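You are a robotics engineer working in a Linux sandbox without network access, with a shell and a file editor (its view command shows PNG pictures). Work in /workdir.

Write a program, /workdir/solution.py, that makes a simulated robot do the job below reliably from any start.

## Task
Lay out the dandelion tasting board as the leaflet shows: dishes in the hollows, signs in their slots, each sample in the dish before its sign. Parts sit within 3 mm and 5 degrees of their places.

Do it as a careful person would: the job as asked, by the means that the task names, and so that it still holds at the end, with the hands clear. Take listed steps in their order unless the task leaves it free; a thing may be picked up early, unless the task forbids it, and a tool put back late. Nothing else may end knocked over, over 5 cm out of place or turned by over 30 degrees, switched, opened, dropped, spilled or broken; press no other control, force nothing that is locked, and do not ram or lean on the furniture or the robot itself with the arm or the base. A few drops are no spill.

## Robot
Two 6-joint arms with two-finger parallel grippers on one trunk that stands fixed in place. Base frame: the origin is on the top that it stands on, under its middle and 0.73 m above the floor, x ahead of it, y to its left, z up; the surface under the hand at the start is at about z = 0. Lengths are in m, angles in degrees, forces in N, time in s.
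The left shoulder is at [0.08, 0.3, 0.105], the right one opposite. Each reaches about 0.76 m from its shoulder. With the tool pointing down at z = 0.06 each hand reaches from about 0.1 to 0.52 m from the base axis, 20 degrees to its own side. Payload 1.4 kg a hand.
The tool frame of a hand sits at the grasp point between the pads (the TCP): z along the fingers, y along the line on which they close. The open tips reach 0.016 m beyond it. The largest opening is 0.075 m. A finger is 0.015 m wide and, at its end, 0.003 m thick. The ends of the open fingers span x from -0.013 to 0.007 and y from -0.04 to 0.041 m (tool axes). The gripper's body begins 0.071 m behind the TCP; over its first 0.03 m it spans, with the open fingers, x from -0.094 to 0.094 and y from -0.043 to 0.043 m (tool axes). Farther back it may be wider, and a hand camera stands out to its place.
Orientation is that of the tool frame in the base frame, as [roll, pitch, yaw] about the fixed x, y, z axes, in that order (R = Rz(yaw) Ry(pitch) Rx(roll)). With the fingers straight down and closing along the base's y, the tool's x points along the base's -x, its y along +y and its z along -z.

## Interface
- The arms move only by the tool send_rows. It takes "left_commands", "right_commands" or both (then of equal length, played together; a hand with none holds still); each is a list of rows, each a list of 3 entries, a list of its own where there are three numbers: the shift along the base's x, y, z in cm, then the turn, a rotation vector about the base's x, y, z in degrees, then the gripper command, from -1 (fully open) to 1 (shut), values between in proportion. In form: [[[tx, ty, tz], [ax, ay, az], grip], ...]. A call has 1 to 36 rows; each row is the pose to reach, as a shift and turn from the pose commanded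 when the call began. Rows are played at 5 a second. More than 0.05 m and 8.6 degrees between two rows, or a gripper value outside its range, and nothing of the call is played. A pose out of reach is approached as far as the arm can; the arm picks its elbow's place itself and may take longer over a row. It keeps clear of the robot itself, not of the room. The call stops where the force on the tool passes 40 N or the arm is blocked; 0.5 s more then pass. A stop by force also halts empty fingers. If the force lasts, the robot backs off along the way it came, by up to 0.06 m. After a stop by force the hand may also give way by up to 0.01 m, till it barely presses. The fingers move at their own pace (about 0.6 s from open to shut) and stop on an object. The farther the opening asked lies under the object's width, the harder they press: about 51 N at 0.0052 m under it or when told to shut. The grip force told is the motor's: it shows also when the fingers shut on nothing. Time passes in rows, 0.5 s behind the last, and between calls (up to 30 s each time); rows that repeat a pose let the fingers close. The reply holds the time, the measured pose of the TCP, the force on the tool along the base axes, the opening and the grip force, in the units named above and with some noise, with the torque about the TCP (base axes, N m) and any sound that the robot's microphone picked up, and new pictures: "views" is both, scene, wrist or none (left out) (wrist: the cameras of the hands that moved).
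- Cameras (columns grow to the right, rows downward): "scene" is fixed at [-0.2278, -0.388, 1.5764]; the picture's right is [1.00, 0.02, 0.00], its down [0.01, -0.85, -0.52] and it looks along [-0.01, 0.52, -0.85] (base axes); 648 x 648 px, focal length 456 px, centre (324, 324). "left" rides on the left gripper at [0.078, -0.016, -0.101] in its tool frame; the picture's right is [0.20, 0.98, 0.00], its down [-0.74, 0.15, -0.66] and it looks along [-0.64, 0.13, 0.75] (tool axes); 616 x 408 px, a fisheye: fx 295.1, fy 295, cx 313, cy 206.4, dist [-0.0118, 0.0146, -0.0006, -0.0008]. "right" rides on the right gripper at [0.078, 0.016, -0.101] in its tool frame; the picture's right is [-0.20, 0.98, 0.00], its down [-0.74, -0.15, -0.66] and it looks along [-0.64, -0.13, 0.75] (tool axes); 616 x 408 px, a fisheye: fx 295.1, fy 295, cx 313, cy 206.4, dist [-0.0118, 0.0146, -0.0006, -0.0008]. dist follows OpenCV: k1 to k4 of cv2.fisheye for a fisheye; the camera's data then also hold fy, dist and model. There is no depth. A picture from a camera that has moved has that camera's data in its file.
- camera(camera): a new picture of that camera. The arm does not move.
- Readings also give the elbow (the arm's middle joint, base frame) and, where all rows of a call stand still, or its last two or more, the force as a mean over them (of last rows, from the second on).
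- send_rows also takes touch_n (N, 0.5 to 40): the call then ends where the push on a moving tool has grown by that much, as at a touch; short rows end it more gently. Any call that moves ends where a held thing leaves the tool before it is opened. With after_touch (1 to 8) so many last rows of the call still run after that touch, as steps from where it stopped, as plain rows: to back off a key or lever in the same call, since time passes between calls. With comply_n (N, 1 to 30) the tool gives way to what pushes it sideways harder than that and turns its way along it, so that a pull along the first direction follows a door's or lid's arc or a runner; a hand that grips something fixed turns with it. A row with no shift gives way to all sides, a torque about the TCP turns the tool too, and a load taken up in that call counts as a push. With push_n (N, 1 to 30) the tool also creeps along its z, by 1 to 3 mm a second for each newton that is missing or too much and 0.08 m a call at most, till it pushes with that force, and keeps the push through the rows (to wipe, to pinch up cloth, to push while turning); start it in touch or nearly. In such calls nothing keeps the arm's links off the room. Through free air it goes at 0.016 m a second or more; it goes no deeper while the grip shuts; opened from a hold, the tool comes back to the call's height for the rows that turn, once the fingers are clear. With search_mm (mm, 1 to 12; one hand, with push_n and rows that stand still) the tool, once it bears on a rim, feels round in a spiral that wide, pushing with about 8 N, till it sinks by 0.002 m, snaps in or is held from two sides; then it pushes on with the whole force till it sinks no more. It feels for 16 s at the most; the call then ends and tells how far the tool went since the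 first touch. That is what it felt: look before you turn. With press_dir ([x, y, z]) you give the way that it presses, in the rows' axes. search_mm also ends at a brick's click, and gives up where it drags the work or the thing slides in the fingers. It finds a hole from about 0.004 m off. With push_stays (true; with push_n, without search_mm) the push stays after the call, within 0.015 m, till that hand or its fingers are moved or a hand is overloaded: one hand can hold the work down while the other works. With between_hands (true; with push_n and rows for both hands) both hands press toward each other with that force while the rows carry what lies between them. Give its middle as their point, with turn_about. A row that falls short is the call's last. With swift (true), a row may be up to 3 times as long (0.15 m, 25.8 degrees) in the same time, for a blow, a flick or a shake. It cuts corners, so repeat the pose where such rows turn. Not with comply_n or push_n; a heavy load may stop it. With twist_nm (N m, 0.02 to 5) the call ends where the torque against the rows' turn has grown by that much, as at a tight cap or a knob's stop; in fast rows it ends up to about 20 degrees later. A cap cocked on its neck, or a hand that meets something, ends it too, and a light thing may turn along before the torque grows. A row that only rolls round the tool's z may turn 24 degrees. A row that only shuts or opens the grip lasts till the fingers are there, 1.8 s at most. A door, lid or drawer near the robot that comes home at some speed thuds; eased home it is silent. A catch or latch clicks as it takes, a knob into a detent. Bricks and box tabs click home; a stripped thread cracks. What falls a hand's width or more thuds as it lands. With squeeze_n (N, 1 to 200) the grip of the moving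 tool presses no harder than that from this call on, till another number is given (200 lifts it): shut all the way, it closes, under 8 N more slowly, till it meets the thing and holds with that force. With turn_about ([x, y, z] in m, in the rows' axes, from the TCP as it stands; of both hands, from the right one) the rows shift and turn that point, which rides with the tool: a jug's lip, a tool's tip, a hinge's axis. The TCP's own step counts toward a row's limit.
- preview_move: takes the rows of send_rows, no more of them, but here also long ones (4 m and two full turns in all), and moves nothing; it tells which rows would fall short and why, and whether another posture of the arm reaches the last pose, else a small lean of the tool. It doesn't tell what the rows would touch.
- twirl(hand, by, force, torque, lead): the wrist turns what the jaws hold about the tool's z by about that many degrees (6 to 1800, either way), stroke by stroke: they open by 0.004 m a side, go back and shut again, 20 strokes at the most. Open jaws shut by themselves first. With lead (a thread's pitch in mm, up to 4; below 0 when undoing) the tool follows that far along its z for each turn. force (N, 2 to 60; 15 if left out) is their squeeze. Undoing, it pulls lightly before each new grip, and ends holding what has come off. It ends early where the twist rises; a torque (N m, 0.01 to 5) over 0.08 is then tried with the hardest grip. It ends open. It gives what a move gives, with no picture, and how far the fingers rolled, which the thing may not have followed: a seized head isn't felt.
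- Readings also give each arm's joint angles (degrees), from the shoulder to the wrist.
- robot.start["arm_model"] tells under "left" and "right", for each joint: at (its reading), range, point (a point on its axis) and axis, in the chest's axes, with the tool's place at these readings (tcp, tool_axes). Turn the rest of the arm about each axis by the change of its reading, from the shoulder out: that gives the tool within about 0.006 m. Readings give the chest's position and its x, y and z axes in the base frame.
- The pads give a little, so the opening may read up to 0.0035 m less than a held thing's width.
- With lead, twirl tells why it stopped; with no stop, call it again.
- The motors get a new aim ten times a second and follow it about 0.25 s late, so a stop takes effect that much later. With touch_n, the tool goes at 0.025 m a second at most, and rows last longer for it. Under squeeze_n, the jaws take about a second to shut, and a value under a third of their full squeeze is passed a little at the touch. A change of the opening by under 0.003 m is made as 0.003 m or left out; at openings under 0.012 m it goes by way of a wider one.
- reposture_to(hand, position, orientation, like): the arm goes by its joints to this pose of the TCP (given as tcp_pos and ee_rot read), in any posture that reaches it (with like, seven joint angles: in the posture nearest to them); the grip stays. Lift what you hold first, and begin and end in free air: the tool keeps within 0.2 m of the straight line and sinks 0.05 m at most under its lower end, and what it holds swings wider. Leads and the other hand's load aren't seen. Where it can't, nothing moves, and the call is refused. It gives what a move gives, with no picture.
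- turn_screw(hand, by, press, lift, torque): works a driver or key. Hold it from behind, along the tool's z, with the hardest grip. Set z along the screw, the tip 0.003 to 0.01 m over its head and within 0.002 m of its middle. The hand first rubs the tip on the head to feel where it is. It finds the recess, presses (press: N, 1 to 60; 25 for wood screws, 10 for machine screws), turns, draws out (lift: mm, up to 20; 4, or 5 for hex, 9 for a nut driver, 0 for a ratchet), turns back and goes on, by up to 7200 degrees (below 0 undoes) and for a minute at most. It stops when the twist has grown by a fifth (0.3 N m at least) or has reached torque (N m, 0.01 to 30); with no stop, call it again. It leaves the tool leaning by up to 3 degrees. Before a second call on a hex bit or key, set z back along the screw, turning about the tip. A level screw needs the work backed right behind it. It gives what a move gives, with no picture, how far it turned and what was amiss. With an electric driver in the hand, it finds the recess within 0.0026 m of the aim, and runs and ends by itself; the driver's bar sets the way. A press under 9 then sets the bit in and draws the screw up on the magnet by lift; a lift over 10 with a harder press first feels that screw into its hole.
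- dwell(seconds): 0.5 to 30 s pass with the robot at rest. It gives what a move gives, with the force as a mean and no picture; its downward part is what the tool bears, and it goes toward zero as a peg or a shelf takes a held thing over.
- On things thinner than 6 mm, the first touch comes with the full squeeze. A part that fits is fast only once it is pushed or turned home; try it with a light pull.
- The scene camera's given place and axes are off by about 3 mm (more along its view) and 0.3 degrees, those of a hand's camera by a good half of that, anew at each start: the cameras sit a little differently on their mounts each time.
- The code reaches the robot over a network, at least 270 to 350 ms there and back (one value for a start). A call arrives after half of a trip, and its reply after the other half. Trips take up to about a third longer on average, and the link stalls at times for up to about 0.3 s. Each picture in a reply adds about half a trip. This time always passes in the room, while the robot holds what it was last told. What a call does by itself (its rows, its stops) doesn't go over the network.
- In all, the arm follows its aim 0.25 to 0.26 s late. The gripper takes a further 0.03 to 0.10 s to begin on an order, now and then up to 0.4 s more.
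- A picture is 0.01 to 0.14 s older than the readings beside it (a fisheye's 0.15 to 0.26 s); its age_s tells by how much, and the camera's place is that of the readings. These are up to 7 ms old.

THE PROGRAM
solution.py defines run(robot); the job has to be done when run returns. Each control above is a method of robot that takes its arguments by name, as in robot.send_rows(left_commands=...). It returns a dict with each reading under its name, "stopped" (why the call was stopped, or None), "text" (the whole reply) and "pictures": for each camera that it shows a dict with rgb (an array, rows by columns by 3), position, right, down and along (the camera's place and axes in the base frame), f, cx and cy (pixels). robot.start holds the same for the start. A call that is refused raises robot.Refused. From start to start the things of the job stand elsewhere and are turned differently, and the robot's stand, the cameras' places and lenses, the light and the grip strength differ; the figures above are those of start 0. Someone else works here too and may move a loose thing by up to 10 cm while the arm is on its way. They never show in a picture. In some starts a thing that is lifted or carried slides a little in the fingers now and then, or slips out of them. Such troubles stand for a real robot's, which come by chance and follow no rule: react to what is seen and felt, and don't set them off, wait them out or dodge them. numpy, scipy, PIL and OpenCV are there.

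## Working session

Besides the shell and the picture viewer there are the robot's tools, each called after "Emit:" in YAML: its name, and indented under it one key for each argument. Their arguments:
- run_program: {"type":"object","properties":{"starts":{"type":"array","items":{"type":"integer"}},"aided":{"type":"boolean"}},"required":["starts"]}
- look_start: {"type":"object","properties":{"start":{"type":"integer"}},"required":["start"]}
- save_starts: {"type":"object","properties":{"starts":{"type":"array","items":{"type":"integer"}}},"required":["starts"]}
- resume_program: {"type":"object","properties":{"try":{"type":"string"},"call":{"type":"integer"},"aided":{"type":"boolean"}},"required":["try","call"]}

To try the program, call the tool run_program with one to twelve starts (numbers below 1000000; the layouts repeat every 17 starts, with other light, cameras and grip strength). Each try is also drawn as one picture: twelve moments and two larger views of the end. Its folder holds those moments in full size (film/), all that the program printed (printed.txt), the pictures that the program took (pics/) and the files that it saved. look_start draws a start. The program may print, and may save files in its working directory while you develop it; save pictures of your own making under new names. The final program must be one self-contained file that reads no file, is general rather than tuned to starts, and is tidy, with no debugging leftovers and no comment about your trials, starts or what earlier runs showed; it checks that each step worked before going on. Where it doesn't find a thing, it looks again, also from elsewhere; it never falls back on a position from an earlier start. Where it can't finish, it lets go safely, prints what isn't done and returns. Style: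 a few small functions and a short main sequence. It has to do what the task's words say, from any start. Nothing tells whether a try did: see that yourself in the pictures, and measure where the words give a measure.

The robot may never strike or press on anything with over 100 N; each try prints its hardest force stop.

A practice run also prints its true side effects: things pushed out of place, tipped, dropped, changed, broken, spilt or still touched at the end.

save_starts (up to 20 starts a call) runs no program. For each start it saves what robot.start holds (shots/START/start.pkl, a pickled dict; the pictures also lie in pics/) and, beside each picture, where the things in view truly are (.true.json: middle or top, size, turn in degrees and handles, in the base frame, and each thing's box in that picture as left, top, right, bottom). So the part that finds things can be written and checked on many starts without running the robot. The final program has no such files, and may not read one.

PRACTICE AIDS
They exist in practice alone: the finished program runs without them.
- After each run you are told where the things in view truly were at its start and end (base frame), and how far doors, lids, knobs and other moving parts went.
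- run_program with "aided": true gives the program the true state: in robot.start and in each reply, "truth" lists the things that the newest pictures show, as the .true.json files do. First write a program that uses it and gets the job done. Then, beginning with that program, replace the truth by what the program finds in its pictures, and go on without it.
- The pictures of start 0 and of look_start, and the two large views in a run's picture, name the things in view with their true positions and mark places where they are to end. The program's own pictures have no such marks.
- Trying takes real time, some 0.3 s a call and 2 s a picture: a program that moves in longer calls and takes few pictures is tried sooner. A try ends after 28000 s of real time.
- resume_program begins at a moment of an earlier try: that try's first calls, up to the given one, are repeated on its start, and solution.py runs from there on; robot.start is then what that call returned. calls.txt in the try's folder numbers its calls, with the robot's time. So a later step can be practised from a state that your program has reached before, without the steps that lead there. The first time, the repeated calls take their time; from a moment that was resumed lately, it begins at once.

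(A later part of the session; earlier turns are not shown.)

```bash
cd /workdir; sed -n 1,520p solution.py
```

```text
"""Lay out the dandelion tasting board with the left arm and the camera on its wrist.

Lengths are in metres and poses are 4x4 matrices. The world frame lies on the table.
A thing's own frame lies under its middle, with x pointing away from the robot once
the thing is in its place.
"""
import collections
import contextlib
import copy
import functools
import itertools

import cv2
import numpy as np
from scipy.ndimage import gaussian_filter1d
from scipy.optimize import least_squares
from scipy.spatial import ConvexHull
from scipy.spatial.transform import Rotation

inv, norm, rad = np.linalg.inv, np.linalg.norm, np.radians
MM = 0.001


class Trouble(Exception):
    """A step did not work out; the table has to be looked over again."""


# ---------------------------------------------------------------- poses

def shift(x=0.0, y=0.0, z=0.0):
    pose = np.eye(4)
    pose[:3, 3] = x, y, z
    return pose


def turn(axis, angle):
    """Turn about the x, y or z axis (0, 1, 2) by an angle in radians."""
    pose, i, j = np.eye(4), (axis + 1) % 3, (axis + 2) % 3
    pose[i, i] = pose[j, j] = np.cos(angle)
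    pose[j, i], pose[i, j] = np.sin(angle), -np.sin(angle)
    return pose


def placed(x, y, z=0.0, yaw=0.0):
    return shift(x, y, z) @ turn(2, rad(yaw))


def pointing(tilt=0.0, lean=0.0):
    """Fingers down and closing along y, their tips tilted ahead and leaning to the left."""
    return turn(0, rad(lean)) @ turn(1, np.pi - rad(tilt))


def to_pose(step):
    pose = shift(*step[:3])
    pose[:3, :3] = cv2.Rodrigues(np.array(step[3:6], float))[0]
    return pose


def to_step(pose):
    return np.r_[pose[:3, 3], Rotation.from_matrix(pose[:3, :3]).as_rotvec()]


def apply(pose, points):
    return np.asarray(points) @ pose[:3, :3].T + pose[:3, 3]


def heading(pose):
    return np.degrees(np.arctan2(pose[1, 0], pose[0, 0]))


def level(pose, z=0.0):
    return placed(*pose[:2, 3], z, heading(pose))


def apart(a, b):
    """Distance and angle (degrees) between two poses."""
    step = to_step(inv(a) @ b)
    return norm(step[:3]), np.degrees(norm(step[3:]))


def squared(pose, axis, pivot=(0, 0, 0)):
    """The pose turned a little about a pivot, so that the nearest of its own axes lies along this axis."""
    own = np.argmax(np.abs(pose[axis, :3]))
    turned = to_pose([0, 0, 0, *np.cross(pose[:3, own] * np.sign(pose[axis, own]), np.eye(3)[axis])])
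    return shift(*pivot) @ turned @ inv(shift(*pivot)) @ pose


def between(a, b, share):
    turned = to_pose(share * to_step(inv(a) @ b))
    return shift(*(share * (b - a)[:3, 3])) @ a @ shift(*-turned[:3, 3]) @ turned


# ---------------------------------------------------------------- arm

BASE = np.array([0.06, 0.3, 0.105])
SHOULDER, UPPER_ARM, FOREARM, WRIST = 0.02, 0.264, (-0.06, 0, 0.245), 0.0741
HAND = np.array([0.044, 0, 0.1661])
LOWEST, HIGHEST = rad([-140, -83, 27, -83, 8, -112]), rad([165, 113, 170, 83, 172, 112])
WIDEST = 0.075
BACKLASH = rad(0.18)
SHAKE = rad([1, 1, -1, 1, 1, -1])  # turns every joint, yet hardly moves the fingertips


def forward(q):
    """Tool pose for six joint angles."""
    return (shift(*BASE) @ turn(2, -q[0]) @ shift(SHOULDER) @ turn(1, q[1]) @ shift(z=UPPER_ARM)
            @ turn(1, q[2]) @ shift(*FOREARM) @ turn(1, q[3]) @ shift(z=WRIST)
            @ turn(0, np.pi / 2 - q[4]) @ turn(2, -q[5]) @ shift(*HAND))


def inverse(pose):
    """Joint angles for a tool pose; the elbow comes out straight where the pose is too far."""
    wrist = pose[:3, 3] - pose[:3, :3] @ HAND - BASE
    azimuth = np.arctan2(wrist[1], wrist[0])
    m = turn(2, -azimuth) @ pose
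    pitch = np.arctan2(m[0, 2], m[2, 2]) % (2 * np.pi)
    out = np.hypot(wrist[0], wrist[1]) - SHOULDER - WRIST * np.sin(pitch)
    up = wrist[2] - WRIST * np.cos(pitch)
    lower, crook = norm(FOREARM), np.arctan2(-FOREARM[0], FOREARM[2])
    bend = np.arccos(np.clip((out**2 + up**2 - UPPER_ARM**2 - lower**2) / (2 * UPPER_ARM * lower), -1, 1))
    lift = np.arctan2(out, up) - np.arctan2(lower * np.sin(bend), UPPER_ARM + lower * np.cos(bend))
    return np.array([-azimuth, lift, bend + crook, pitch - lift - bend - crook,
                     np.pi / 2 + np.arcsin(np.clip(m[1, 2], -1, 1)), -np.arctan2(m[1, 0], m[1, 1])])


def row_count(a, b):
    """How many rows it takes from one set of joint angles to another."""
    distance, angle = apart(forward(a), forward(b))
    return int(max(distance / 0.04, angle / 7)) + 1


def tool_reading(reply):
    pose = shift(*reply['left_tcp_pos'])
    pose[:3, :3] = Rotation.from_euler('xyz', reply['left_ee_rot'], degrees=True).as_matrix()
    return pose


class Arm:
    """The left arm. It takes true poses: its calibration turns them into joint readings."""

    def __init__(self, robot):
        self.robot, self.reply = robot, robot.start
        view = robot.start['pictures']['left']
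        camera = shift(*view['position'])
        camera[:3, :3] = Rotation.from_matrix(np.c_[view['right'], view['down'], view['along']]).as_matrix()
        self.given_mount = inv(tool_reading(self.reply)) @ camera
        self.aim = self.sent = self.first_joints = self.joints()
        self.sag = np.zeros(6)  # how far each joint has to be told beyond its aim
        self.gap, self.squeeze, self.slack = WIDEST, 20, 0.0
        self.set_errors(np.zeros(18))

    def set_errors(self, errors):
        """Errors of the six joint readings, of the arm's stand and of the camera's mount."""
        self.errors, self.offsets = errors, errors[:6]
        drift = forward(self.first_joints) - forward(self.first_joints + self.offsets)
        self.stand = to_pose(errors[6:12]) @ shift(*drift[:3, 3])
        self.from_world = inv(self.stand)
        self.mount = to_pose(errors[12:]) @ self.given_mount

    def joints(self):
        return inverse(tool_reading(self.reply))

    def opening(self):
        return self.reply['left_opening']

    def pose_at(self, q):
        return self.stand @ forward(q + self.offsets)

    def joints_for(self, pose):
        return inverse(self.from_world @ pose) - self.offsets

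    def true_joints(self):
        return self.joints() + [self.slack, 0, 0, 0, 0, 0]

    def pose(self):
        return self.pose_at(self.true_joints())

    def reaches(self, pose, spare=0.0):
        q = self.joints_for(pose)
        return bool(np.all(q > LOWEST + rad(spare)) and np.all(q < HIGHEST - rad(spare)))

    def rows(self, path):
        """Joint angles as rows for the robot."""
        origin, grip = forward(self.sent), float(np.clip(1 - 2 * self.gap / WIDEST, -1, 1))
        return [[(100 * (pose - origin)[:3, 3]).tolist(), np.degrees(to_step(pose @ inv(origin))[3:]).tolist(), grip]
                for pose in map(forward, path)]

    def allows(self, poses, gap):
        """Whether the robot's check against its own body lets the hand, so far open, go through these poses."""
        if gap != self.gap:
            self.grip(gap)
        path = [self.joints_for(pose) for pose in poses]
        rows = self.rows(list(np.linspace(self.aim, path[0], 7)[1:]) + path[1:])
        return 'fall short' not in self.robot.preview_move(left_commands=rows)['text']

    def play(self, path, view=False):
        """Move through a list of joint angles."""
        stops = [self.sent] + [np.clip(q + self.sag, LOWEST - rad(1), HIGHEST + rad(1)) for q in path]
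        orders = np.vstack([np.linspace(a, b, row_count(a, b) + 1)[1:] for a, b in zip(stops, stops[1:])])
        swung = [step for step in np.diff(stops, axis=0)[:, 0] if abs(step) > 2 * BACKLASH]
        self.slack = -BACKLASH * np.sign(swung[-1]) if swung else self.slack
        while len(orders):
            chunk, orders = orders[:36], orders[36:]
            shown = 'wrist' if view and not len(orders) else 'none'
            try:
                self.reply = self.robot.send_rows(left_commands=self.rows(chunk), views=shown, squeeze_n=self.squeeze)
            except self.robot.Refused as refusal:
                raise Trouble(refusal) from refusal
            self.sent = chunk[-1]
            if self.reply['stopped']:
                self.aim = self.sent = self.joints()
                raise Trouble(self.reply['stopped'])
            if 'out of reach' in self.reply['text']:
                self.aim, self.sent = self.joints(), self.joints() + self.sag
                raise Trouble('the arm is in its own way')
        self.aim = path[-1]

    def rows_along(self, course, pace):
        """Joint angles along course(0..1), easing in and out, about `pace` apart at most."""
        poses = [forward(course(share)) for share in np.linspace(0, 1, 9)]
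        steps = np.array([apart(a, b) for a, b in zip(poses, poses[1:])])
        count = int(8 * np.pi / 2 * max(steps[:, 0].max() / pace, steps[:, 1].max() / 6)) + 1
        return [course(0.5 - 0.5 * np.cos(np.pi * k / count)) for k in range(1, count + 1)]

    def line_to(self, goal, pace):
        if not self.reaches(goal, -1):
            raise Trouble('the arm does not reach that far')
        start = self.pose_at(self.aim)
        return self.rows_along(lambda share: self.joints_for(between(start, goal, share)), pace)

    def slide(self, goal, pace=0.012):
        """Go to a pose along a straight line."""
        self.play(self.line_to(goal, pace))

    def swing(self, *goals):
        """Go through poses by the joints, and take a picture at the last."""
        stops = [self.aim] + [self.joints_for(goal) for goal in goals]
        path = [q for a, b in zip(stops, stops[1:]) for q in self.rows_along(lambda share: a + share * (b - a), 0.03)]
        self.play(path + stops[-1:] * 8, view=True)
        return Picture(self)

    def settle(self, goal, learn=0.6, pace=0.012):
        """Slide to a pose, shake off the joints' friction and take a picture.

        The share `learn` of what the joints then lack is made up for in later moves. A share
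        under 1 is for moves that may end on something, and is kept from making the arm press.
        """
        path = self.line_to(goal, pace)
        self.play(path + [path[-1] + SHAKE * k / 10 * (-1)**k for k in range(10, -1, -1)] + path[-1:], view=True)
        most = rad(2.5 if learn == 1 else 0.25)
        self.sag = np.clip(self.sag + np.clip(learn * (self.aim - self.joints()), -most, most), -rad(2.5), rad(2.5))
        self.slack = 0.0
        return Picture(self)

    def held_up(self):
        """How far the hand has stayed above its aim."""
        return (self.pose() - self.pose_at(self.aim))[2, 3]

    def grip(self, gap, squeeze=20):
        self.gap, self.squeeze = gap, squeeze
        self.play([self.aim] * 6)

    def look(self):
        self.play([self.aim], view=True)
        return Picture(self)


# ---------------------------------------------------------------- what the things look like

# Colours as (log R/G, log B/G), measured against the grey of the gripper.
COLOURS = {
    'grey': [(0, 0)], 'table': [(0.07, -0.16), (0.03, -0.11), (0.11, -0.21)],
    'wood': [(0.19, -0.16), (0.24, -0.22)], 'brick': [(0.35, -0.15)],
    'root': [(0.18, -0.29), (0.23, -0.37)], 'sprig': [(-0.3, -0.58), (-0.38, -0.8), (-0.5, -1.2)],
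    'lettuce': [(-0.05, -0.16), (-0.09, -0.33), (-0.17, -0.55), (-0.23, -0.85)],
    'bloom': [(0.02, -0.75), (0.07, -1.1), (0.13, -1.5)], 'yellow': [(0.2, -1.1), (0.18, -0.85)],
    'red': [(0.72, -0.09), (0.55, -0.07)], 'green': [(-0.41, -0.37)], 'blue': [(-0.32, 0.38)],
}
BOARD_TOP, HOLLOW_FLOOR, SLOT_FLOOR = 0.026, 0.020, 0.010
DISH_FLOOR = HOLLOW_FLOOR + 0.004
HOLLOW_X, SLOT_X = -0.018, 0.0616
ROWS = {'root': -0.12, 'bloom': -0.04, 'sprig': 0.04, 'lettuce': 0.12}


def grid(xs, ys, zs):
    """Every point with these coordinates, which are given in millimetres."""
    return np.array(list(itertools.product(xs, ys, zs))) * MM


def ring(half_x, half_y, z, corner=0.0):
    """Corners of a level rounded rectangle, given in millimetres, anticlockwise."""
    angles = rad([0, 45, 90] if corner else [0])
    return MM * np.array([(sx * (half_x - corner) + corner * np.cos(a + k * np.pi / 2),
                           sy * (half_y - corner) + corner * np.sin(a + k * np.pi / 2), z)
                          for k, (sx, sy) in enumerate([(1, 1), (-1, 1), (-1, -1), (1, -1)]) for a in angles])


def spindle(sections, squash):
    """Body along x through oval sections (x, y, z, half width), given in millimetres."""
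    return MM * np.array([(x, y + r * np.cos(a), z + squash * r * np.sin(a))
                          for x, y, z, r in sections for a in rad(np.arange(0, 360, 30))])


def dots(starts, ends, spacing):
    """Evenly spread points on segments, and the segments' directions there."""
    lengths = norm(ends - starts, axis=1)
    marks = np.arange(spacing / 2, lengths.sum(), spacing)
    index = np.searchsorted(np.cumsum(lengths), marks)
    ways = ((ends - starts) / lengths[:, None])[index]
    return ends[index] - ways * (np.cumsum(lengths)[index] - marks)[:, None], ways


def around(corners, spacing=4 * MM):
    return dots(corners, np.roll(corners, -1, axis=0), spacing)


class Shape:
    """Convex parts of one colour, lines with the bright side on their left, and a search pattern."""

    def __init__(self, colour, parts, inside=(), outside=(), lines=(), spacing=2 * MM, ragged=2):
        self.colour, self.spacing, self.ragged = colour, spacing, ragged
        self.parts = [ConvexHull(part) for part in parts]
        self.lines = [np.hstack(around(line, step)) for line, step in lines]
        self.inside, self.outside = np.array(inside), np.array(outside)
        self.corners = np.vstack(parts)
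        self.low, self.high = self.corners.min(0), self.corners.max(0)
        self.middle = np.mean(inside if len(inside) else self.corners, axis=0)
        self.bulk = {'sprig': 10, 'lettuce': 5}.get(colour, 0) * MM  # where along x most of its colour lies

    def probes(self):
        """Points of the search pattern, and their weights."""
        inside, outside = len(self.inside), len(self.outside)
        return np.r_[self.inside, self.outside], np.r_[[1 / inside] * inside, [-1 / outside] * outside]

    def crossed(self, eye, points, margin=0.0):
        """For each part: how far toward each point a ray from the eye enters it (inf: never)."""
        entries = []
        for part in self.parts:
            planes = part.equations
            slope = (points - eye) @ planes[:, :3].T
            hit = (margin - planes[:, :3] @ eye - planes[:, 3]) / np.where(slope == 0, 1e-12, slope)
            enter, leave = np.where(slope < 0, hit, 0).max(1), np.where(slope >= 0, hit, np.inf).min(1)
            entries.append(np.where(enter < leave, enter, np.inf))
        return np.array(entries)

    def showing(self, planes, eye):
        return planes @ np.r_[eye, 1] > 0

    def outline(self, eye):
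        """Points of the silhouette seen from the eye, with directions that leave it on their left."""
        found = []
        for number, part in enumerate(self.parts):
            facing = self.showing(part.equations, eye)
            face, corner = np.nonzero(facing[:, None] & ~facing[part.neighbors])
            a, b = (part.points[part.simplices[face, (corner + k) % 3]] for k in (1, 2))
            points, ways = dots(a, b, self.spacing)
            ways *= np.sign(np.sum(np.cross(ways, part.points.mean(0) - points) * (eye - points), 1))[:, None]
            covered = np.isfinite(np.delete(self.crossed(eye, points, -0.3 * MM), number, 0)).any(0)
            found.append(np.c_[points, ways][~covered])
        return np.vstack(found)

    def marks(self, eye):
        """Groups of edge marks as seen from the eye, each with the feature that rises across them."""
        return [(line, 'light') for line in self.lines] + [(self.outline(eye), self.colour)]


class Board(Shape):
    """Told by its hollows, its slots and the edges of its top; its sides mirror the table."""

    def outline(self, eye):
        marks = super().outline(eye)
        return marks[marks[:, 2] > BOARD_TOP - MM]


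class Dish(Shape):
    """Four bright walls, told by their silhouette and by the rim where it hides the floor."""

    def __init__(self):
        walls = [grid((a, b), (-24, 24), (0, 22)) for a, b in ((-52, -48), (48, 52))]
        walls += [grid((-50, 50), (a, b), (0, 22)) for a, b in ((-26, -22), (22, 26))]
        super().__init__(None, walls, around(ring(50.8, 24.8, 22, 6))[0],
                         np.r_[around(ring(57, 31, 22, 9))[0], around(ring(45, 19, 22, 3))[0]],
                         [(ring(49.5, 23.5, 22, 4.5)[::-1], 2 * MM)])
        self.body = Shape(None, [np.r_[ring(52, 26, 0, 7), ring(52, 26, 22, 7)]])

    def marks(self, eye):
        rim = self.lines[0]
        hiding = np.cross(rim[:, 3:], eye - rim[:, :3])[:, 2] > 0
        return [(self.body.outline(eye), 'light'), (rim[hiding], 'light')]


class Sample(Shape):
    def __init__(self, colour, bodies, half_width, middle, ragged=2):
        length = np.abs(np.vstack(bodies)[:, 0]).max() / MM
        inside = around(ring(length - 9, half_width - 7, middle, min(half_width - 8, 9)))[0]
        outside = around(ring(length + 9, half_width + 11, middle, half_width + 5))[0]
        super().__init__(colour, bodies, inside, outside, ragged=ragged)


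class Root(Sample):
    """Its cut ends are pale, so the colour of the bark ends at their upper edges."""

    def showing(self, planes, eye):
        return super().showing(planes, eye) & (planes[:, 3] > -0.035)


class Lettuce(Sample):
    """Its pale half is told by brightness and its green half by colour."""

    def marks(self, eye):
        marks = self.outline(eye)
        return [(marks[marks[:, 0] < 0], 'light'), (marks[marks[:, 0] >= 0], self.colour)]


def sign_shape(colour):
    parts = [grid((-3, 3), (-23, 23), (38, 64)), grid((-3, 3), (-7, 7), (0, 45))]
    inside = np.r_[grid([0], range(-18, 19, 6), (41, 61)), grid([0], (-19, 19), [51]), grid([0], [0], [26])]
    outside = np.r_[grid([0], (-30, 30), (41, 51, 61)), grid([0], (-16, 16), [26]), grid([0], (-15, 0, 15), [78])]
    return Shape(colour, parts, inside, outside, spacing=1.2 * MM)


def finger(side, gap, sections):
    return np.array([(x, side * (gap / 2 / MM + y), z) for z, far, near, thick in sections
                     for x in (far, near) for y in (0, thick)]) * MM


# Sections of a finger in the tool frame: z, far x, near x, thickness.
FINGER = [(16, -7, 6, 2.5), (-11, -27, 7, 6.5), (-53, -42, 6.5, 24.5), (-70, -48, 7, 27)]
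# Sections of the long samples: x, y, z, half width.
ROOT = [(-44.9, 1, 11, 10.3), (-26.2, 2.7, 10.8, 9.1), (-12.5, 1.8, 10.6, 9.2), (3.4, -1.1, 9.7, 8.6),
        (20.4, -3.8, 8.5, 8.1), (42.5, -2.8, 9.6, 7.2)]
SPRIG = [(-29.2, -0.5, 8, 1), (-20, -0.7, 7.4, 7.3), (-10.8, -1.1, 8.3, 8.9), (8.8, -1, 9.1, 15.1),
         (20.2, 0.2, 10.1, 14.3), (33, 0.9, 7.5, 13.5), (42.5, 2.5, 10, 6)]
LETTUCE = [(-42.5, -0.3, 9, 7.4), (-27.1, -0.4, 11.4, 13.1), (-4.1, -0.6, 13.1, 16.4), (4.3, -0.6, 13.5, 17.6),
           (23, -0.2, 12.6, 15.4), (32.5, -0.4, 11.8, 12.4), (41.9, 0.3, 9.6, 5.4)]
BLOOM = [(3, 12), (13.2, 21), (18, 13)]  # z, radius
HOLES = [(ring(53, 27.3, 26)[::-1] + (HOLLOW_X, y, 0), 5 * MM) for y in ROWS.values()]
SLOTS = [(ring(3.5, 7.5, 26)[::-1] + (SLOT_X, y, 0), 1.5 * MM) for y in ROWS.values()]

BOARD = Board('wood', [grid((-85, 85), (-170, 170), (0, 26))], around(ring(76, 160, 26), 0.01)[0],
              around(ring(112, 190, 26), 0.01)[0], HOLES + SLOTS, spacing=5 * MM)
DISH = Dish()
SIGNS = {'root': sign_shape('red'), 'bloom': sign_shape('yellow'),
         'sprig': sign_shape('green'), 'lettuce': sign_shape('blue')}
SAMPLES = {
    'sprig': Sample('sprig', [spindle(SPRIG[:3], 0.6), spindle(SPRIG[2:], 0.6)], 14, 10, 5),
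    'lettuce': Lettuce('lettuce', [spindle(LETTUCE, 0.85)], 17, 14),
    'root': Root('root', [spindle(ROOT[k:k + 2], 0.93) for k in range(5)], 11, 10),
    'bloom': Sample('bloom', [np.vstack([ring(r + 0.1, r + 0.1, z, r) for z, r in BLOOM])], 20, 11, 6),
}


class Thing:
    """A shape at a pose. A part of the set also has a kind and a place in the board's frame."""

    def __init__(self, name, shape, pose=None, kind=None, place=None):
        self.name, self.shape, self.pose, self.kind, self.place = name, shape, pose, kind, place
        self.tried = []  # tilts of the grasps that have not worked on it

    def covers(self, pose):
        """Whether a pose lies over or under this thing."""
        return bool(np.all(np.abs(apply(inv(self.pose), pose[:3, 3]))[:2] < self.shape.high[:2]))


# ---------------------------------------------------------------- pictures

def read(image, pixels):
    pixels = pixels.astype(np.float32)
    return cv2.remap(image, pixels[..., 0], pixels[..., 1], cv2.INTER_LINEAR)


class Picture:
    """The arm's newest wrist picture."""

    def __init__(self, arm):
        self.arm, self.joints, self.view = arm, arm.true_joints(), arm.reply['pictures']['left']
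        self.free = self.free_of_gripper(arm.opening())

    def camera(self):
        return self.arm.pose_at(self.joints) @ self.arm.mount

    def pixels(self, points):
        """Where points in the camera's frame show."""
        view, off = self.view, np.maximum(np.hypot(points[..., 0], points[..., 1]), 1e-9)
        angle = np.arctan2(off, points[..., 2])
        bent = angle * np.polyval([*view['dist'][::-1], 1], np.minimum(angle, 1.3)**2)
        return points[..., :2] * (bent / off)[..., None] * (view['f'], view['fy']) + (view['cx'], view['cy'])

    def free_of_gripper(self, gap):
        free = np.zeros(self.view['rgb'].shape[:2], np.uint8)
        cv2.circle(free, (round(self.view['cx']), round(self.view['cy'])), 318, 1, -1)
        free[315:, 100:500] = free[:1] = free[-1:] = free[:, :1] = free[:, -1:] = 0
        for side, k in itertools.product((-1, 1), range(len(FINGER) - 1)):
            spots = self.pixels(apply(inv(self.arm.mount), finger(side, gap, FINGER[k:k + 2])))
            cv2.fillConvexPoly(free, cv2.convexHull(spots.round().astype(np.int32)), 0)
        return cv2.erode(free, np.ones((5, 5), np.uint8)).astype(np.float32)

    @functools.lru_cache(maxsize=3)
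    def rgb(self):
        return cv2.GaussianBlur(self.view['rgb'].astype(np.float32), (0, 0), 0.6) + 4

    @functools.lru_cache(maxsize=3)
    def tint(self):
        tint = np.log(self.rgb()[..., ::2] / self.rgb()[..., 1:2])
        return np.maximum(tint - np.median(tint[360:400, 220:400], axis=(0, 1)), np.float32([-9, -1.5]))

    def feature(self, name):
        """Brightness ('light'), thin bright lines (None), or likeness to a colour from 0 to 1."""
        def distance(tints):
            red, blue = cv2.split(self.tint())
            return functools.reduce(np.minimum, (cv2.magnitude(red - u, 0.7 * (blue - v)) for u, v in tints))

        if name == 'light':
            return np.log(self.rgb().mean(2))
        if name is None:
            ridges = cv2.morphologyEx(self.feature('light'), cv2.MORPH_TOPHAT, np.ones((11, 11)))
            return np.clip(ridges / 0.3, 0, 1) * (norm(self.tint() - COLOURS['table'][1], axis=2) < 0.12)
        other = distance([tint for key, tints in COLOURS.items() if key != name for tint in tints])
        return np.clip(2 * other / (other + distance(COLOURS[name])) - 0.5, 0, 1)
```

View /workdir/runs/024_start177/pics/455_left.png

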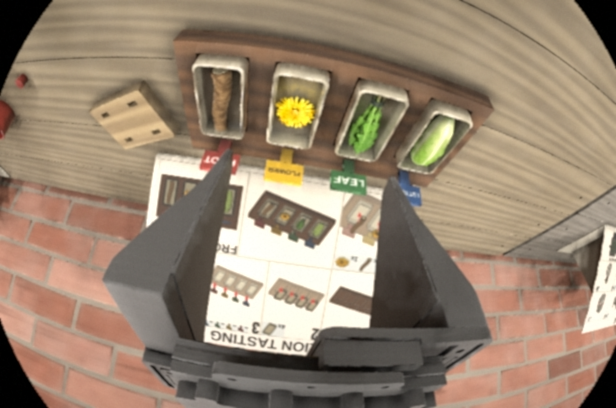

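```bash
cd /workdir; sed -n 520,980p solution.py
```

```text
        return np.clip(2 * other / (other + distance(COLOURS[name])) - 0.5, 0, 1)


def search(pictures, shape, height, centre, radius, count=1):
    """The best (score, pose) matches of a shape that stands at this height near the centre."""
    cell = (5 if shape is BOARD else 2) * MM
    probes, weights = shape.probes()
    size = int(norm(probes[:, :2], axis=1).max() / cell) + 2
    span = np.arange(-int(radius / cell) - size, int(radius / cell) + size + 1) * cell
    xs, ys = np.meshgrid(centre[0] + span, centre[1] + span)
    layers = {z: top_view(pictures, shape.colour, np.dstack([xs, ys, np.full_like(xs, height + z)]))
              for z in np.unique(probes[:, 2])}
    best, yaws = np.full(xs.shape, -1.0), np.zeros(xs.shape)
    for yaw in range(-90, 90, 6 if shape in (BOARD, DISH) else 12):
        cells = np.round(apply(placed(0, 0, 0, yaw), probes)[:, :2] / cell).astype(int) + size
        score = 0
        for z, layer in layers.items():
            kernel, own = np.zeros((2 * size + 1,) * 2, np.float32), probes[:, 2] == z
            np.add.at(kernel, (cells[own, 1], cells[own, 0]), weights[own])
            score = score + cv2.filter2D(layer, -1, kernel, borderType=cv2.BORDER_CONSTANT)
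        best, yaws = np.maximum(best, score), np.where(score > best, yaw, yaws)
    best[np.hypot(xs - centre[0], ys - centre[1]) > radius] = -1
    found = []
    for _ in range(count):
        at = np.unravel_index(best.argmax(), best.shape)
        found.append((best[at], placed(xs[at], ys[at], height, yaws[at])))
        best[np.hypot(xs - xs[at], ys - ys[at]) < 0.05] = -1
    return found


def tumble(pictures, shape, pose, turns):
    """Shake a shape about a rough pose, by so many degrees at first, until it covers its colour in all pictures."""
    probes, weights = shape.probes()
    spread, random, best = np.r_[[0.012] * 3, rad(turns)], np.random.default_rng(0), np.zeros((1, 6))
    centre = pose @ shift(*shape.middle)
    for scale in 0.8**np.arange(12):
        trials = random.choice(best, 3000) + scale * spread * random.normal(size=(3000, 6))
        points = (probes - shape.middle) @ Rotation.from_rotvec(-trials[:, 3:]).as_matrix() + trials[:, None, :3]
        score = sum(read(picture.free * (picture.feature(shape.colour) - 0.5),
                         picture.pixels(apply(inv(picture.camera()) @ centre, points))) for picture in pictures)
        best = trials[np.argsort(-score @ weights)[:150]]
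    return centre @ to_pose(best[0]) @ shift(*-shape.middle)


def top_view(pictures, feature, points):
    """A feature (less one half) at points of the world, blended from all pictures that show them."""
    total, weight = 0, 1e-9
    for picture in pictures:
        local = apply(inv(picture.camera()), points)
        pixels = picture.pixels(local)
        trust = read(picture.free, pixels) / (np.sum(local**2, -1) / 0.04)**3
        total, weight = total + trust * (read(picture.feature(feature), pixels) - 0.5), weight + trust
    return cv2.GaussianBlur((total / weight).astype(np.float32), (0, 0), 0.6)


def find_edges(picture, marks, feature, to_camera, reach):
    """Look for an edge across each mark (point and direction), up to `reach` pixels away.

    Gives the pixels found, the normals and a weight: 0 for no edge, -1 where the view is blocked.
    """
    at = picture.pixels(apply(to_camera, marks[:, :3]))
    way = picture.pixels(apply(to_camera, marks[:, :3] + 1e-4 * marks[:, 3:])) - at
    normals = way[:, ::-1] * (1, -1) / norm(way, axis=1)[:, None]
    steps = np.arange(-reach - 3, reach + 3.1, 0.5)
    across = at[:, None] + steps[:, None] * normals[:, None]
    profile, free = read(picture.feature(feature), across), read(picture.free, across) > 0.99
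    rise = (profile[:, 8:-4] - profile[:, 4:-8]) * (free[:, 8:-4] & free[:, 4:-8])
    rise = gaussian_filter1d(rise, 0.8, axis=0) / (0.25 if feature == 'light' else 0.6)
    peak = np.argmax(rise * np.exp(-0.5 * (steps[6:-6] / (0.8 * reach))**2), axis=1)
    rows = np.arange(len(marks))[:, None]
    strength = rise[rows[:, 0], peak]
    # The edge lies where the colour is halfway between those on its two sides.
    half = 3 if feature == 'light' else 5
    colours = read(picture.rgb(), across[rows, peak[:, None] + 6 + np.arange(-half, half + 1)])
    change = colours[:, -1:] - colours[:, :1]
    share = np.sum((colours - colours[:, :1]) * change, 2) / np.maximum(np.sum(change**2, 2), 1)
    offset = steps[peak + 6] + 0.5 * (half + 0.5 - np.clip(share, 0, 1).sum(1))
    weight = np.where(free[:, len(steps) // 2], np.minimum(strength, 1) * (strength > 0.25), -1)
    return np.c_[at + offset[:, None] * normals, normals, weight]


def measure(picture, shape, pose, others, reach):
    """The marks of a shape that the camera can see, each with the pixel, normal and weight of an edge near it."""
    camera, found = picture.camera(), [np.zeros((0, 8))]
    for marks, feature in shape.marks(apply(inv(pose), camera[:3, 3])):
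        if len(marks):
            found.append(np.c_[marks[:, :3], find_edges(picture, marks, feature, inv(camera) @ pose, reach)])
    found = np.vstack(found)
    for other in others:
        local = inv(other.pose)
        margin = (-1 if other.shape is BOARD else 2.5 if shape is BOARD else 1) * MM
        entry = other.shape.crossed(apply(local, camera[:3, 3]), apply(local @ pose, found[:, :3]), margin)
        found = found[(entry >= 1).all(0)]
    return found[found[:, 7] >= 0]


Fit = collections.namedtuple('Fit', 'pose support count information')


def fit(pictures, shape, pose, spread, others=(), reaches=(12, 8, 5, 3, 2), pivot=(0, 0, 0)):
    """Move a shape until its edges lie on those in the pictures.

    `spread` says how far off the given pose may be: millimetres along its axes, then degrees
    about them, through the pivot.
    """
    def moved(step):
        return pose @ shift(*pivot) @ to_pose(step) @ inv(shift(*pivot))

    def misses(step):
        return np.concatenate([np.sum((picture.pixels(apply(camera @ moved(step), marks[:, :3])) - marks[:, 3:5])
                                      * marks[:, 5:7], 1) for picture, camera, marks in zip(pictures, cameras, edges)])

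    spread = np.r_[MM * np.array(spread[:3]), rad(spread[3:])]
    cameras, step = [inv(picture.camera()) for picture in pictures], np.zeros(6)
    for reach in np.maximum(reaches, shape.ragged):
        edges = [measure(picture, shape, moved(step), others, reach) for picture in pictures]
        weights = np.vstack(edges)[:, 7]
        if len(weights) < 20:
            return Fit(pose, 0.0, 0, np.zeros((6, 6)))
        for _ in range(4):
            miss = misses(step)
            slopes = np.array([misses(step + nudge) - miss for nudge in 1e-5 * np.eye(6)]) / 1e-5
            weighted = slopes * weights / shape.ragged**2 / (1 + (miss / max(0.8 * reach, 1.5))**2)**2
            information = weighted @ slopes.T
            step -= np.linalg.solve(information + np.diag(spread**-2.0), weighted @ miss + step / spread**2)
    agree = (weights > 0) & (np.abs(miss) < 0.75 * reach)
    return Fit(moved(step), agree.mean(), agree.sum(), information)


# ---------------------------------------------------------------- grasps and ways

# width, squeeze (N) and tips (their height on it): how a part is held; depth: how far it sinks into
# its place; rest: its height before it is moved; period: the turn that leaves it unchanged;
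# spares (mm of opening), offsets (mm along it) and tilts: the grasps to choose from, best first;
# topple: how far a fall may turn it about its axes.
Kind = collections.namedtuple('Kind', 'width squeeze tips depth rest period spares offsets tilts topple')
SAMPLE_TILTS = (0, 10, -8, 20, -20, 35, -35)
KINDS = {
    'dish': Kind(0.052, 25, 0.011, 0.006, 0, 180, (20, 10), (0, -15, -30), (0, 10, 20, 30, 37, 44), (15, 12, 8)),
    'sign': Kind(0.046, 45, 0.047, 0.016, 0.006, 180, (8,), (1,), (20, 10, 26, 32, 38, 43, 48), (70, 70, 70)),
    'sprig': Kind(0.030, 4, 0.007, 0.018, 0, 360, (20, 10, 4), (3, 15), SAMPLE_TILTS, (1, 12, 8)),
    'lettuce': Kind(0.034, 4, 0.010, 0.018, 0, 360, (20, 10, 3), (2, 14, -14), SAMPLE_TILTS, (1, 12, 8)),
    'root': Kind(0.019, 5, 0.006, 0.018, 0, 360, (22, 12), (-3, 12, -16), SAMPLE_TILTS, (1, 12, 8)),
    'bloom': Kind(0.037, 4, 0.006, 0.018, 0, 30, (20, 10), (0,), SAMPLE_TILTS, (12, 12, 1)),
}
Grasp = collections.namedtuple('Grasp', 'tool width gap tilt cost square')
CLEAR = 0.032  # straight rise that frees the fingers of a part, or a part of its place
TIPS = shift(z=-FINGER[0][0] * MM)
BODY = np.r_[grid(range(-100, 11, 14), range(-48, 49, 16), [-65]), grid((-100, 10), (-48, 0, 48), [-101]),
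             grid([94], range(-42, 11, 13), [-87]), grid([108], range(-42, 11, 13), [-104])]
STAND = [grid((-72, 72), (-72, 72), (0, 100)), np.r_[ring(68, 68, 0, 67), ring(68, 68, 135, 67), ring(9, 9, 200)]]
ROBOT = [Thing('mast', Shape(None, [grid((-45, 45), (-45, 45), (0, 600))]), np.eye(4)),
         Thing('shoulder', Shape(None, STAND), shift(*BASE[:2]))]
HOLDER = Shape(None, [grid((-45, 45), (-55, 55), (0, 20))])
LEAFLET = Shape(None, [np.r_[grid((100, 300), (-270, 270), [0]), grid((235, 300), (-270, 270), [266])]])


def fallen_sign(part, pose):
    return part.kind is KINDS['sign'] and pose[2, 2] < 0.9


def askew(part, pose):
    """Whether a part with this pose lies otherwise than level at one of its usual heights."""
    return pose[2, 2] < 0.993 or min(abs(pose[2, 3] - z) for z in (part.kind.rest, part.place[2, 3])) > 6 * MM


def flattened(part, pose):
    """A sign that seems to lie nearly flat does lie flat, and no lower than on the table."""
    if not fallen_sign(part, pose) or abs(pose[2, 0]) < 0.98:
        return pose
    middle = apply(pose, part.shape.middle)
    return shift(z=max(3 * MM - middle[2], 0)) @ squared(pose, 2, middle)


def usual_grasps(kind):
    """The steeper and the more central a grasp, the cheaper it is. Square ones suit the part's place."""
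    flips = (0, 180) if kind.period == 360 else (0,)
    leans = (0,) if kind is KINDS['sign'] else (0, 12, -12)
    for flip, offset, tilt, lean, spare in itertools.product(flips, kind.offsets, kind.tilts, leans, kind.spares):
        tool = placed(0, 0, kind.tips, flip) @ shift(offset * MM) @ pointing(tilt, lean) @ TIPS
        slant = abs(tilt - kind.tilts[0])
        cost = slant + abs(offset - kind.offsets[0]) / 3 + 3 * abs(lean) + kind.spares[0] - spare
        yield Grasp(tool, kind.width, kind.width + spare * MM, tilt, cost, lean == 0 and slant < 29)


def rescue_grasps(kind):
    """Grasps on a fallen sign from all round: by its side edges, down to its far face, and by its faces."""
    for tilt in range(-175, 180, 15):
        corner = max(np.sign(tilt) * np.cos(rad(tilt)) * np.array([11.5, -7]))
        tool = shift(np.sign(tilt) * (2.5 - corner) * MM, 0, 0.058 if abs(tilt) < 90 else 0.048) @ pointing(tilt) @ TIPS
        for spare in (14, 7):
            yield Grasp(tool, kind.width, kind.width + spare * MM, tilt, 14 - spare, tilt == 50)
        yield Grasp(placed(0, 0, 0.051, 90) @ pointing(tilt) @ TIPS, 6 * MM, 22 * MM, tilt, 10, False)


def grasps_of(part):
    """The numbered grasps on a part, dearer where they have not worked before."""
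    grasps = rescue_grasps(part.kind) if fallen_sign(part, part.pose) else usual_grasps(part.kind)
    return {key: g._replace(cost=g.cost + 9 * part.tried.count(g.tilt)) for key, g in enumerate(grasps)}


@functools.lru_cache
def gripper_points(*gaps):
    """Points on the hand at these openings, and on the way that its fingertips take between them."""
    blades = [finger(side, gap, FINGER) for side in (-1, 1) for gap in gaps]
    tips = [finger(side, gap, FINGER[:1]) for side in (-1, 1) for gap in np.linspace(gaps[0], gaps[-1], 10)]
    return np.vstack([BODY] + [dots(b[:-4], b[4:], 6 * MM)[0] for b in blades] + blades + tips)


def clearance(points, obstacles):
    """The least distance of points from the table and from other things; negative inside them."""
    least = points[:, 2].min()
    for thing in obstacles:
        local = apply(inv(thing.pose), points)
        if np.maximum(thing.shape.low - local, local - thing.shape.high).max(1).min() < 0.03:
            for part in thing.shape.parts:
                least = min(least, (local @ part.equations[:, :3].T + part.equations[:, 3]).max(1).min())
    return least


def usable(arm, kind, pose, grasps, obstacles, release=False):
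    """For each grasp that the arm can reach without a collision: (cost, the part's frame)."""
    found = {}
    for key, grasp in grasps.items():
        gaps = [grasp.width + 3 * MM] if release else [grasp.gap, grasp.width]
        for angle in range(0, 360, kind.period):
            frame = pose @ turn(2, rad(angle))
            tool = frame @ grasp.tool
            if arm.reaches(tool, 2) and arm.reaches(shift(z=CLEAR) @ tool, 2):
                room = clearance(apply(tool, gripper_points(*gaps)), obstacles)
                elbow, roll = np.degrees(arm.joints_for(tool)[[2, 5]])
                cost = grasp.cost + 8 * max(4 - room / MM, 0) + 2 * max(45 - elbow, 0) + abs(roll) / 15
                cost += 25 * sum(not arm.reaches(shift(z=CLEAR) @ inward(tool, -more * MM)) for more in (4, 8))
                if room > -1.2 * MM and cost < found.get(key, [np.inf])[0]:
                    found[key] = cost, frame
    return found


def footprint(corners):
    return around(ring(*corners.max(0)[:2] / MM, 16), 0.01)[0]


def attitudes(part):
    """Ways to set a part on the table. A fallen sign is laid flat, or let go at a slant so that it ends flat."""
    if part.kind is not KINDS['sign']:
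        return [np.eye(4)]
    slants = [turn(0, rad(roll)) @ turn(1, rad(pitch)) @ shift(z=-0.032)
              for roll, pitch in ((0, 90), (0, 50), (0, 130), (55, 90), (-55, 90))]
    return [shift(z=-apply(slant, part.shape.corners)[:, 2].min()) @ slant for slant in slants]


def free_spots(part, obstacles):
    """Poses on the bare table near the robot, the nearest to the part first."""
    spots = [placed(*BASE[:2], 0, azimuth) @ placed(radius, 0, 0, yaw) for radius in np.arange(0.17, 0.42, 0.03)
             for azimuth in np.arange(-70, 71, 1.7 / radius) for yaw in range(0, 360, 20)]
    body = footprint(apply(attitudes(part)[0], part.shape.corners))
    for spot in sorted(spots, key=lambda spot: norm((spot - part.pose)[:2, 3])):
        if clearance(apply(spot, body), obstacles) > 0.015:
            yield spot


def pairs(starts, ends):
    """(cost, key, frame at the end) of the grasps that suit both ends of a move, the cheapest first."""
    return sorted((starts[key][0] + ends[key][0], key, ends[key][1]) for key in starts if key in ends)


def stopovers(arm, part, picks, puts, grasps, obstacles):
    """For free spots, the nearest first: the cost, the ways to set the part down and the way to take it on."""
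    firsts, seconds = ({key: grasps[key] for key in keys} for keys in (picks, puts))
    rests = attitudes(part)
    for spot in free_spots(part, obstacles):
        ups = usable(arm, part.kind, spot @ rests[0], seconds, obstacles)
        tries = (usable(arm, part.kind, spot @ rest, firsts, obstacles, release=True) for rest in rests if ups)
        downs = pairs(picks, next(filter(None, tries), {}))
        if downs:
            cost, key, frame = pairs(puts, ups)[0]
            yield downs[0][0] + cost, downs, (grasps[key], frame)


def detours(arm, part, picks, puts, grasps, obstacles):
    """Moves to free spots from which another grasp takes the part to its place, near and cheap ones first."""
    if picks and puts and (part.kind is not KINDS['sign'] or fallen_sign(part, part.pose)):
        spots = stopovers(arm, part, picks, puts, grasps, obstacles)
        for _ in range(5):
            for _, downs, onward in sorted(itertools.islice(spots, 25), key=lambda spot: spot[0]):
                if picks and allowed(arm, *onward):
                    yield from downs[:4]


def above(arm, tool, rise):
    """The tool raised, and drawn toward the robot as far as its reach demands."""
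    for back, less in sorted(itertools.product(np.arange(0, 0.1, 0.01), repeat=2), key=lambda p: p[0] + 2.5 * p[1]):
        raised = shift(z=max(rise - less, CLEAR)) @ inward(tool, back)
        if arm.reaches(raised):
            return raised
    return tool


def inward(tool, distance):
    way = BASE[:2] - tool[:2, 3]
    return shift(*(distance * way / norm(way))) @ tool


def allowed(arm, grasp, frame):
    """Whether the robot lets the hand come down to a grasp, with a little to spare toward its own body."""
    tool = inward(frame @ grasp.tool, 3 * MM)
    way = [above(arm, tool, 0.06)] + [shift(z=z) @ tool for z in np.linspace(CLEAR, -2 * MM, 8)]
    return arm.allows(way, grasp.gap)


def plan(arm, part, start, goal, obstacles):
    """A grasp, the part's frame at the start, and where to take it: to the goal, or to a spot to regrasp it."""
    grasps = grasps_of(part)
    picks = usable(arm, part.kind, start, grasps, obstacles)
    puts = usable(arm, part.kind, goal, {key: g for key, g in grasps.items() if g.square}, obstacles, release=True)
    for _, key, target in itertools.chain(pairs(picks, puts), detours(arm, part, picks, puts, grasps, obstacles)):
        if key in picks and not allowed(arm, grasps[key], picks[key][1]):
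            del picks[key]
        if key in picks and allowed(arm, grasps[key], target):
            return grasps[key], picks[key][1], target
    raise Trouble(f'no grasp takes the {part.name} to its place')


def drawn_in(arm, tool):
    """The same turn of the arm and of the wrist, with the hand high up and close to the robot."""
    q = arm.joints_for(tool)
    q[1:5] = arm.joints_for(shift(BASE[0] + 0.25, BASE[1], 0.175) @ pointing(12))[1:5]
    return arm.pose_at(q)


def travel(arm, goal, obstacles, load):
    """Go by the shortest of a few ways on which the hand and its load keep clear of everything."""
    here = arm.pose_at(arm.aim)
    points = np.r_[gripper_points(round(max(arm.gap, arm.opening()), 3)), load]
    first, last = drawn_in(arm, here), drawn_in(arm, goal)

    def badness(way):
        stops = [arm.joints_for(pose) for pose in [here] + way]
        course = [a + share * (b - a) for a, b in zip(stops, stops[1:])
                  for share in np.arange(0, 1, 0.06 / (np.abs(b - a)[:5].max() + 0.3 * abs(b - a)[5] + 0.06))]
        room = np.array([clearance(apply(arm.pose_at(q), points), obstacles) for q in course]) / MM
        return np.sum(np.maximum(12 - room, 0)**2) + 20 * len(way)

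    return arm.swing(*min([[goal], [first, goal], [last, goal], [first, last, goal]], key=badness))


# ---------------------------------------------------------------- finding things

FINGERS = Shape('grey', [finger(side, WIDEST, FINGER[k:k + 2]) for side in (-1, 1) for k in (0, 1)],
                spacing=1.5 * MM)
MIDDLE, EVERYWHERE = (0.3, 0.3), 0.52
LIKELY, SURE = 0.55, 0.8  # shares of an outline that have to lie on edges
PLAY = np.array([1.0, 1.3]) * MM  # of a dish in its hollow

# How far from its middle (mm along and across the dish) a sample's outline puts it: held, and lying.
SEEMS_HELD = {'sprig': (1.1, 0.3), 'lettuce': (0, 0.6), 'root': (0.6, 0.3), 'bloom': (0.6, 0.2)}
SEEMS_LYING = {'sprig': (-0.4, -0.2), 'lettuce': (-0.7, -0.3), 'root': (0.3, 0.1), 'bloom': (-0.8, -0.1)}


def overviews(arm, twist, tilt=6):
    """Tool poses that show the whole table, at a height at which nothing is in the way."""
    azimuths = np.arange(68, -80, -28) + twist
    near = [placed(*BASE[:2], 0, a) @ shift(0.16, 0, 0.13) @ pointing() for a in azimuths]
    far = [placed(*BASE[:2], 0, a) @ shift(0.3 + 0.005 * tilt, 0, 0.16) @ pointing(tilt) for a in azimuths[::-1]]
    return [view if arm.reaches(view) else above(arm, shift(z=-0.04) @ view, 0.04) for view in near + far]


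def mount_error(arm, pictures):
    """How far the camera sits off its given place, told by where the open fingers show."""
    shifts = []
    for picture in map(copy.copy, pictures):
        picture.free = np.float32(np.indices(picture.free.shape)[0] < 262)
        tool = arm.pose_at(picture.joints)
        shifts.append(to_step(inv(tool) @ fit([picture], FINGERS, tool, (3, 3, 3, 0.05, 0.05, 0.05)).pose)[:3])
    return -np.median(shifts, axis=0)


def adjust(arm, sightings, board, mount):
    """Choose the arm's errors and the board's pose so that all sightings of the board agree."""
    spread = np.r_[rad([0.3, 0.8, 0.8, 3, 2.5, 2.5]), 0.002, 0.002, 0.005, rad([0.2, 0.7, 0.1]),
                   [0.4 * MM] * 3, rad([0.15] * 3), 0.05, 0.05, 0.2]
    usual = np.r_[np.zeros(12), mount, np.zeros(6)]
    jitter = np.diag(np.r_[[0.5 * MM] * 3, rad([0.12] * 3)]**2)
    terms = [(picture, inv(inv(picture.camera()) @ seen.pose),
              np.linalg.cholesky(inv(inv(seen.information / 2) + jitter)).T) for picture, seen in sightings]

    def board_for(scaled):
        values = usual + spread * scaled
        arm.set_errors(values[:18])
        return board @ shift(*values[18:20]) @ turn(2, values[20])

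    def misses(scaled):
        pose = board_for(scaled)
        return np.r_[scaled, np.ravel([weight @ to_step(seen @ inv(picture.camera()) @ pose)
                                       for picture, seen, weight in terms])]

    return board_for(least_squares(misses, np.zeros(21), loss='soft_l1', max_nfev=30).x)


def calibrate(arm, pictures):
    """Find the board and learn from it how the arm's readings err. Gives the board's pose."""
    def sightings(guesses, spread, reaches):
        fits = [(picture, fit([picture], BOARD, pose, spread, (), reaches)) for picture, pose in guesses]
        return [(picture, seen) for picture, seen in fits if seen.support > 0.8 and seen.count > 200]

    mount = mount_error(arm, pictures[:5])
    rough = search(pictures, BOARD, 0, MIDDLE, EVERYWHERE)[0][1]
    guesses = [(picture, search([picture], BOARD, 0, rough[:2, 3], 0.05)[0][1]) for picture in pictures]
    seen = sightings(guesses, (15, 15, 10, 4, 4, 5), (18, 14, 10, 8, 5, 3, 2))
    if len(seen) < 2:
        raise Trouble('the board is not to be seen')
    board = adjust(arm, seen, rough, mount)
    for y, z, yaw, tilt in ((-0.05, 0.13, 80, 8), (0, 0.12, 40, 0), (0, 0.14, 0, 25), (0, 0.12, -40, 0),
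                            (0.05, 0.13, -80, 8)):
        view = board @ placed(-0.07, y, z, yaw) @ pointing(tilt)
        if arm.reaches(view):
            pictures = pictures + [arm.swing(view)]
    return adjust(arm, sightings([(p, board) for p in pictures], (8, 8, 6, 2, 2, 3), (12, 8, 5, 3, 2)), board, mount)


def nearest(pictures, pose):
    """The pictures in the order of how closely they show a place."""
    def distance(picture):
        local = apply(inv(picture.camera()) @ pose, grid((-25, 25), (-25, 25), [25]))
        return norm(local[0]) / (read(picture.free, picture.pixels(local)[None]).mean() + 0.01)
    return sorted(pictures, key=distance)


def view_of(arm, pose):
    """A tool pose from which a place shows just beyond the fingertips."""
    offset = pose[:2, 3] - BASE[:2]
    facing = placed(*BASE[:2], 0, np.degrees(np.arctan2(offset[1], offset[0])))
    views = [facing @ shift(np.clip(norm(offset) - 0.02, 0.13, 0.44), 0, 0.115) @ pointing(tilt)
             for tilt in range(0, 40, 4)]
    return next(filter(arm.reaches, views), views[-1])


def best_of(fits):
    return max(fits, key=lambda seen: seen.support)


def either_way(part, picture, pose, fit_from):
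    """Fit a part from a rough pose; a long sample is tried both ways round and is greener at its tip."""
    def rating(seen):
        ends = apply(inv(picture.camera()) @ seen.pose, grid((-35, -32, 32, 35), [0], [11]))
        blue = read(picture.tint(), picture.pixels(ends)[None])[0, :, 1]
        return seen.support + 0.5 * (blue[:2].mean() - blue[2:].mean())

    ways = range(0, part.kind.period, 180)
    return max((fit_from(pose @ turn(2, rad(way)) @ shift(-part.shape.bulk)) for way in ways), key=rating)


class Bench:
    """The board, its parts in the leaflet's order, and the arm that looks after them."""

    def __init__(self, arm):
        self.arm = arm
        self.load = self.grasp = self.held = None  # the part in the hand, the grasp on it and its pose there
        self.source = self.taken_at = None  # the poses of that part and of the tool when it was gripped
        self.board_lost = False
        self.board, self.holder = Thing('board', BOARD), Thing('holder', HOLDER)
```

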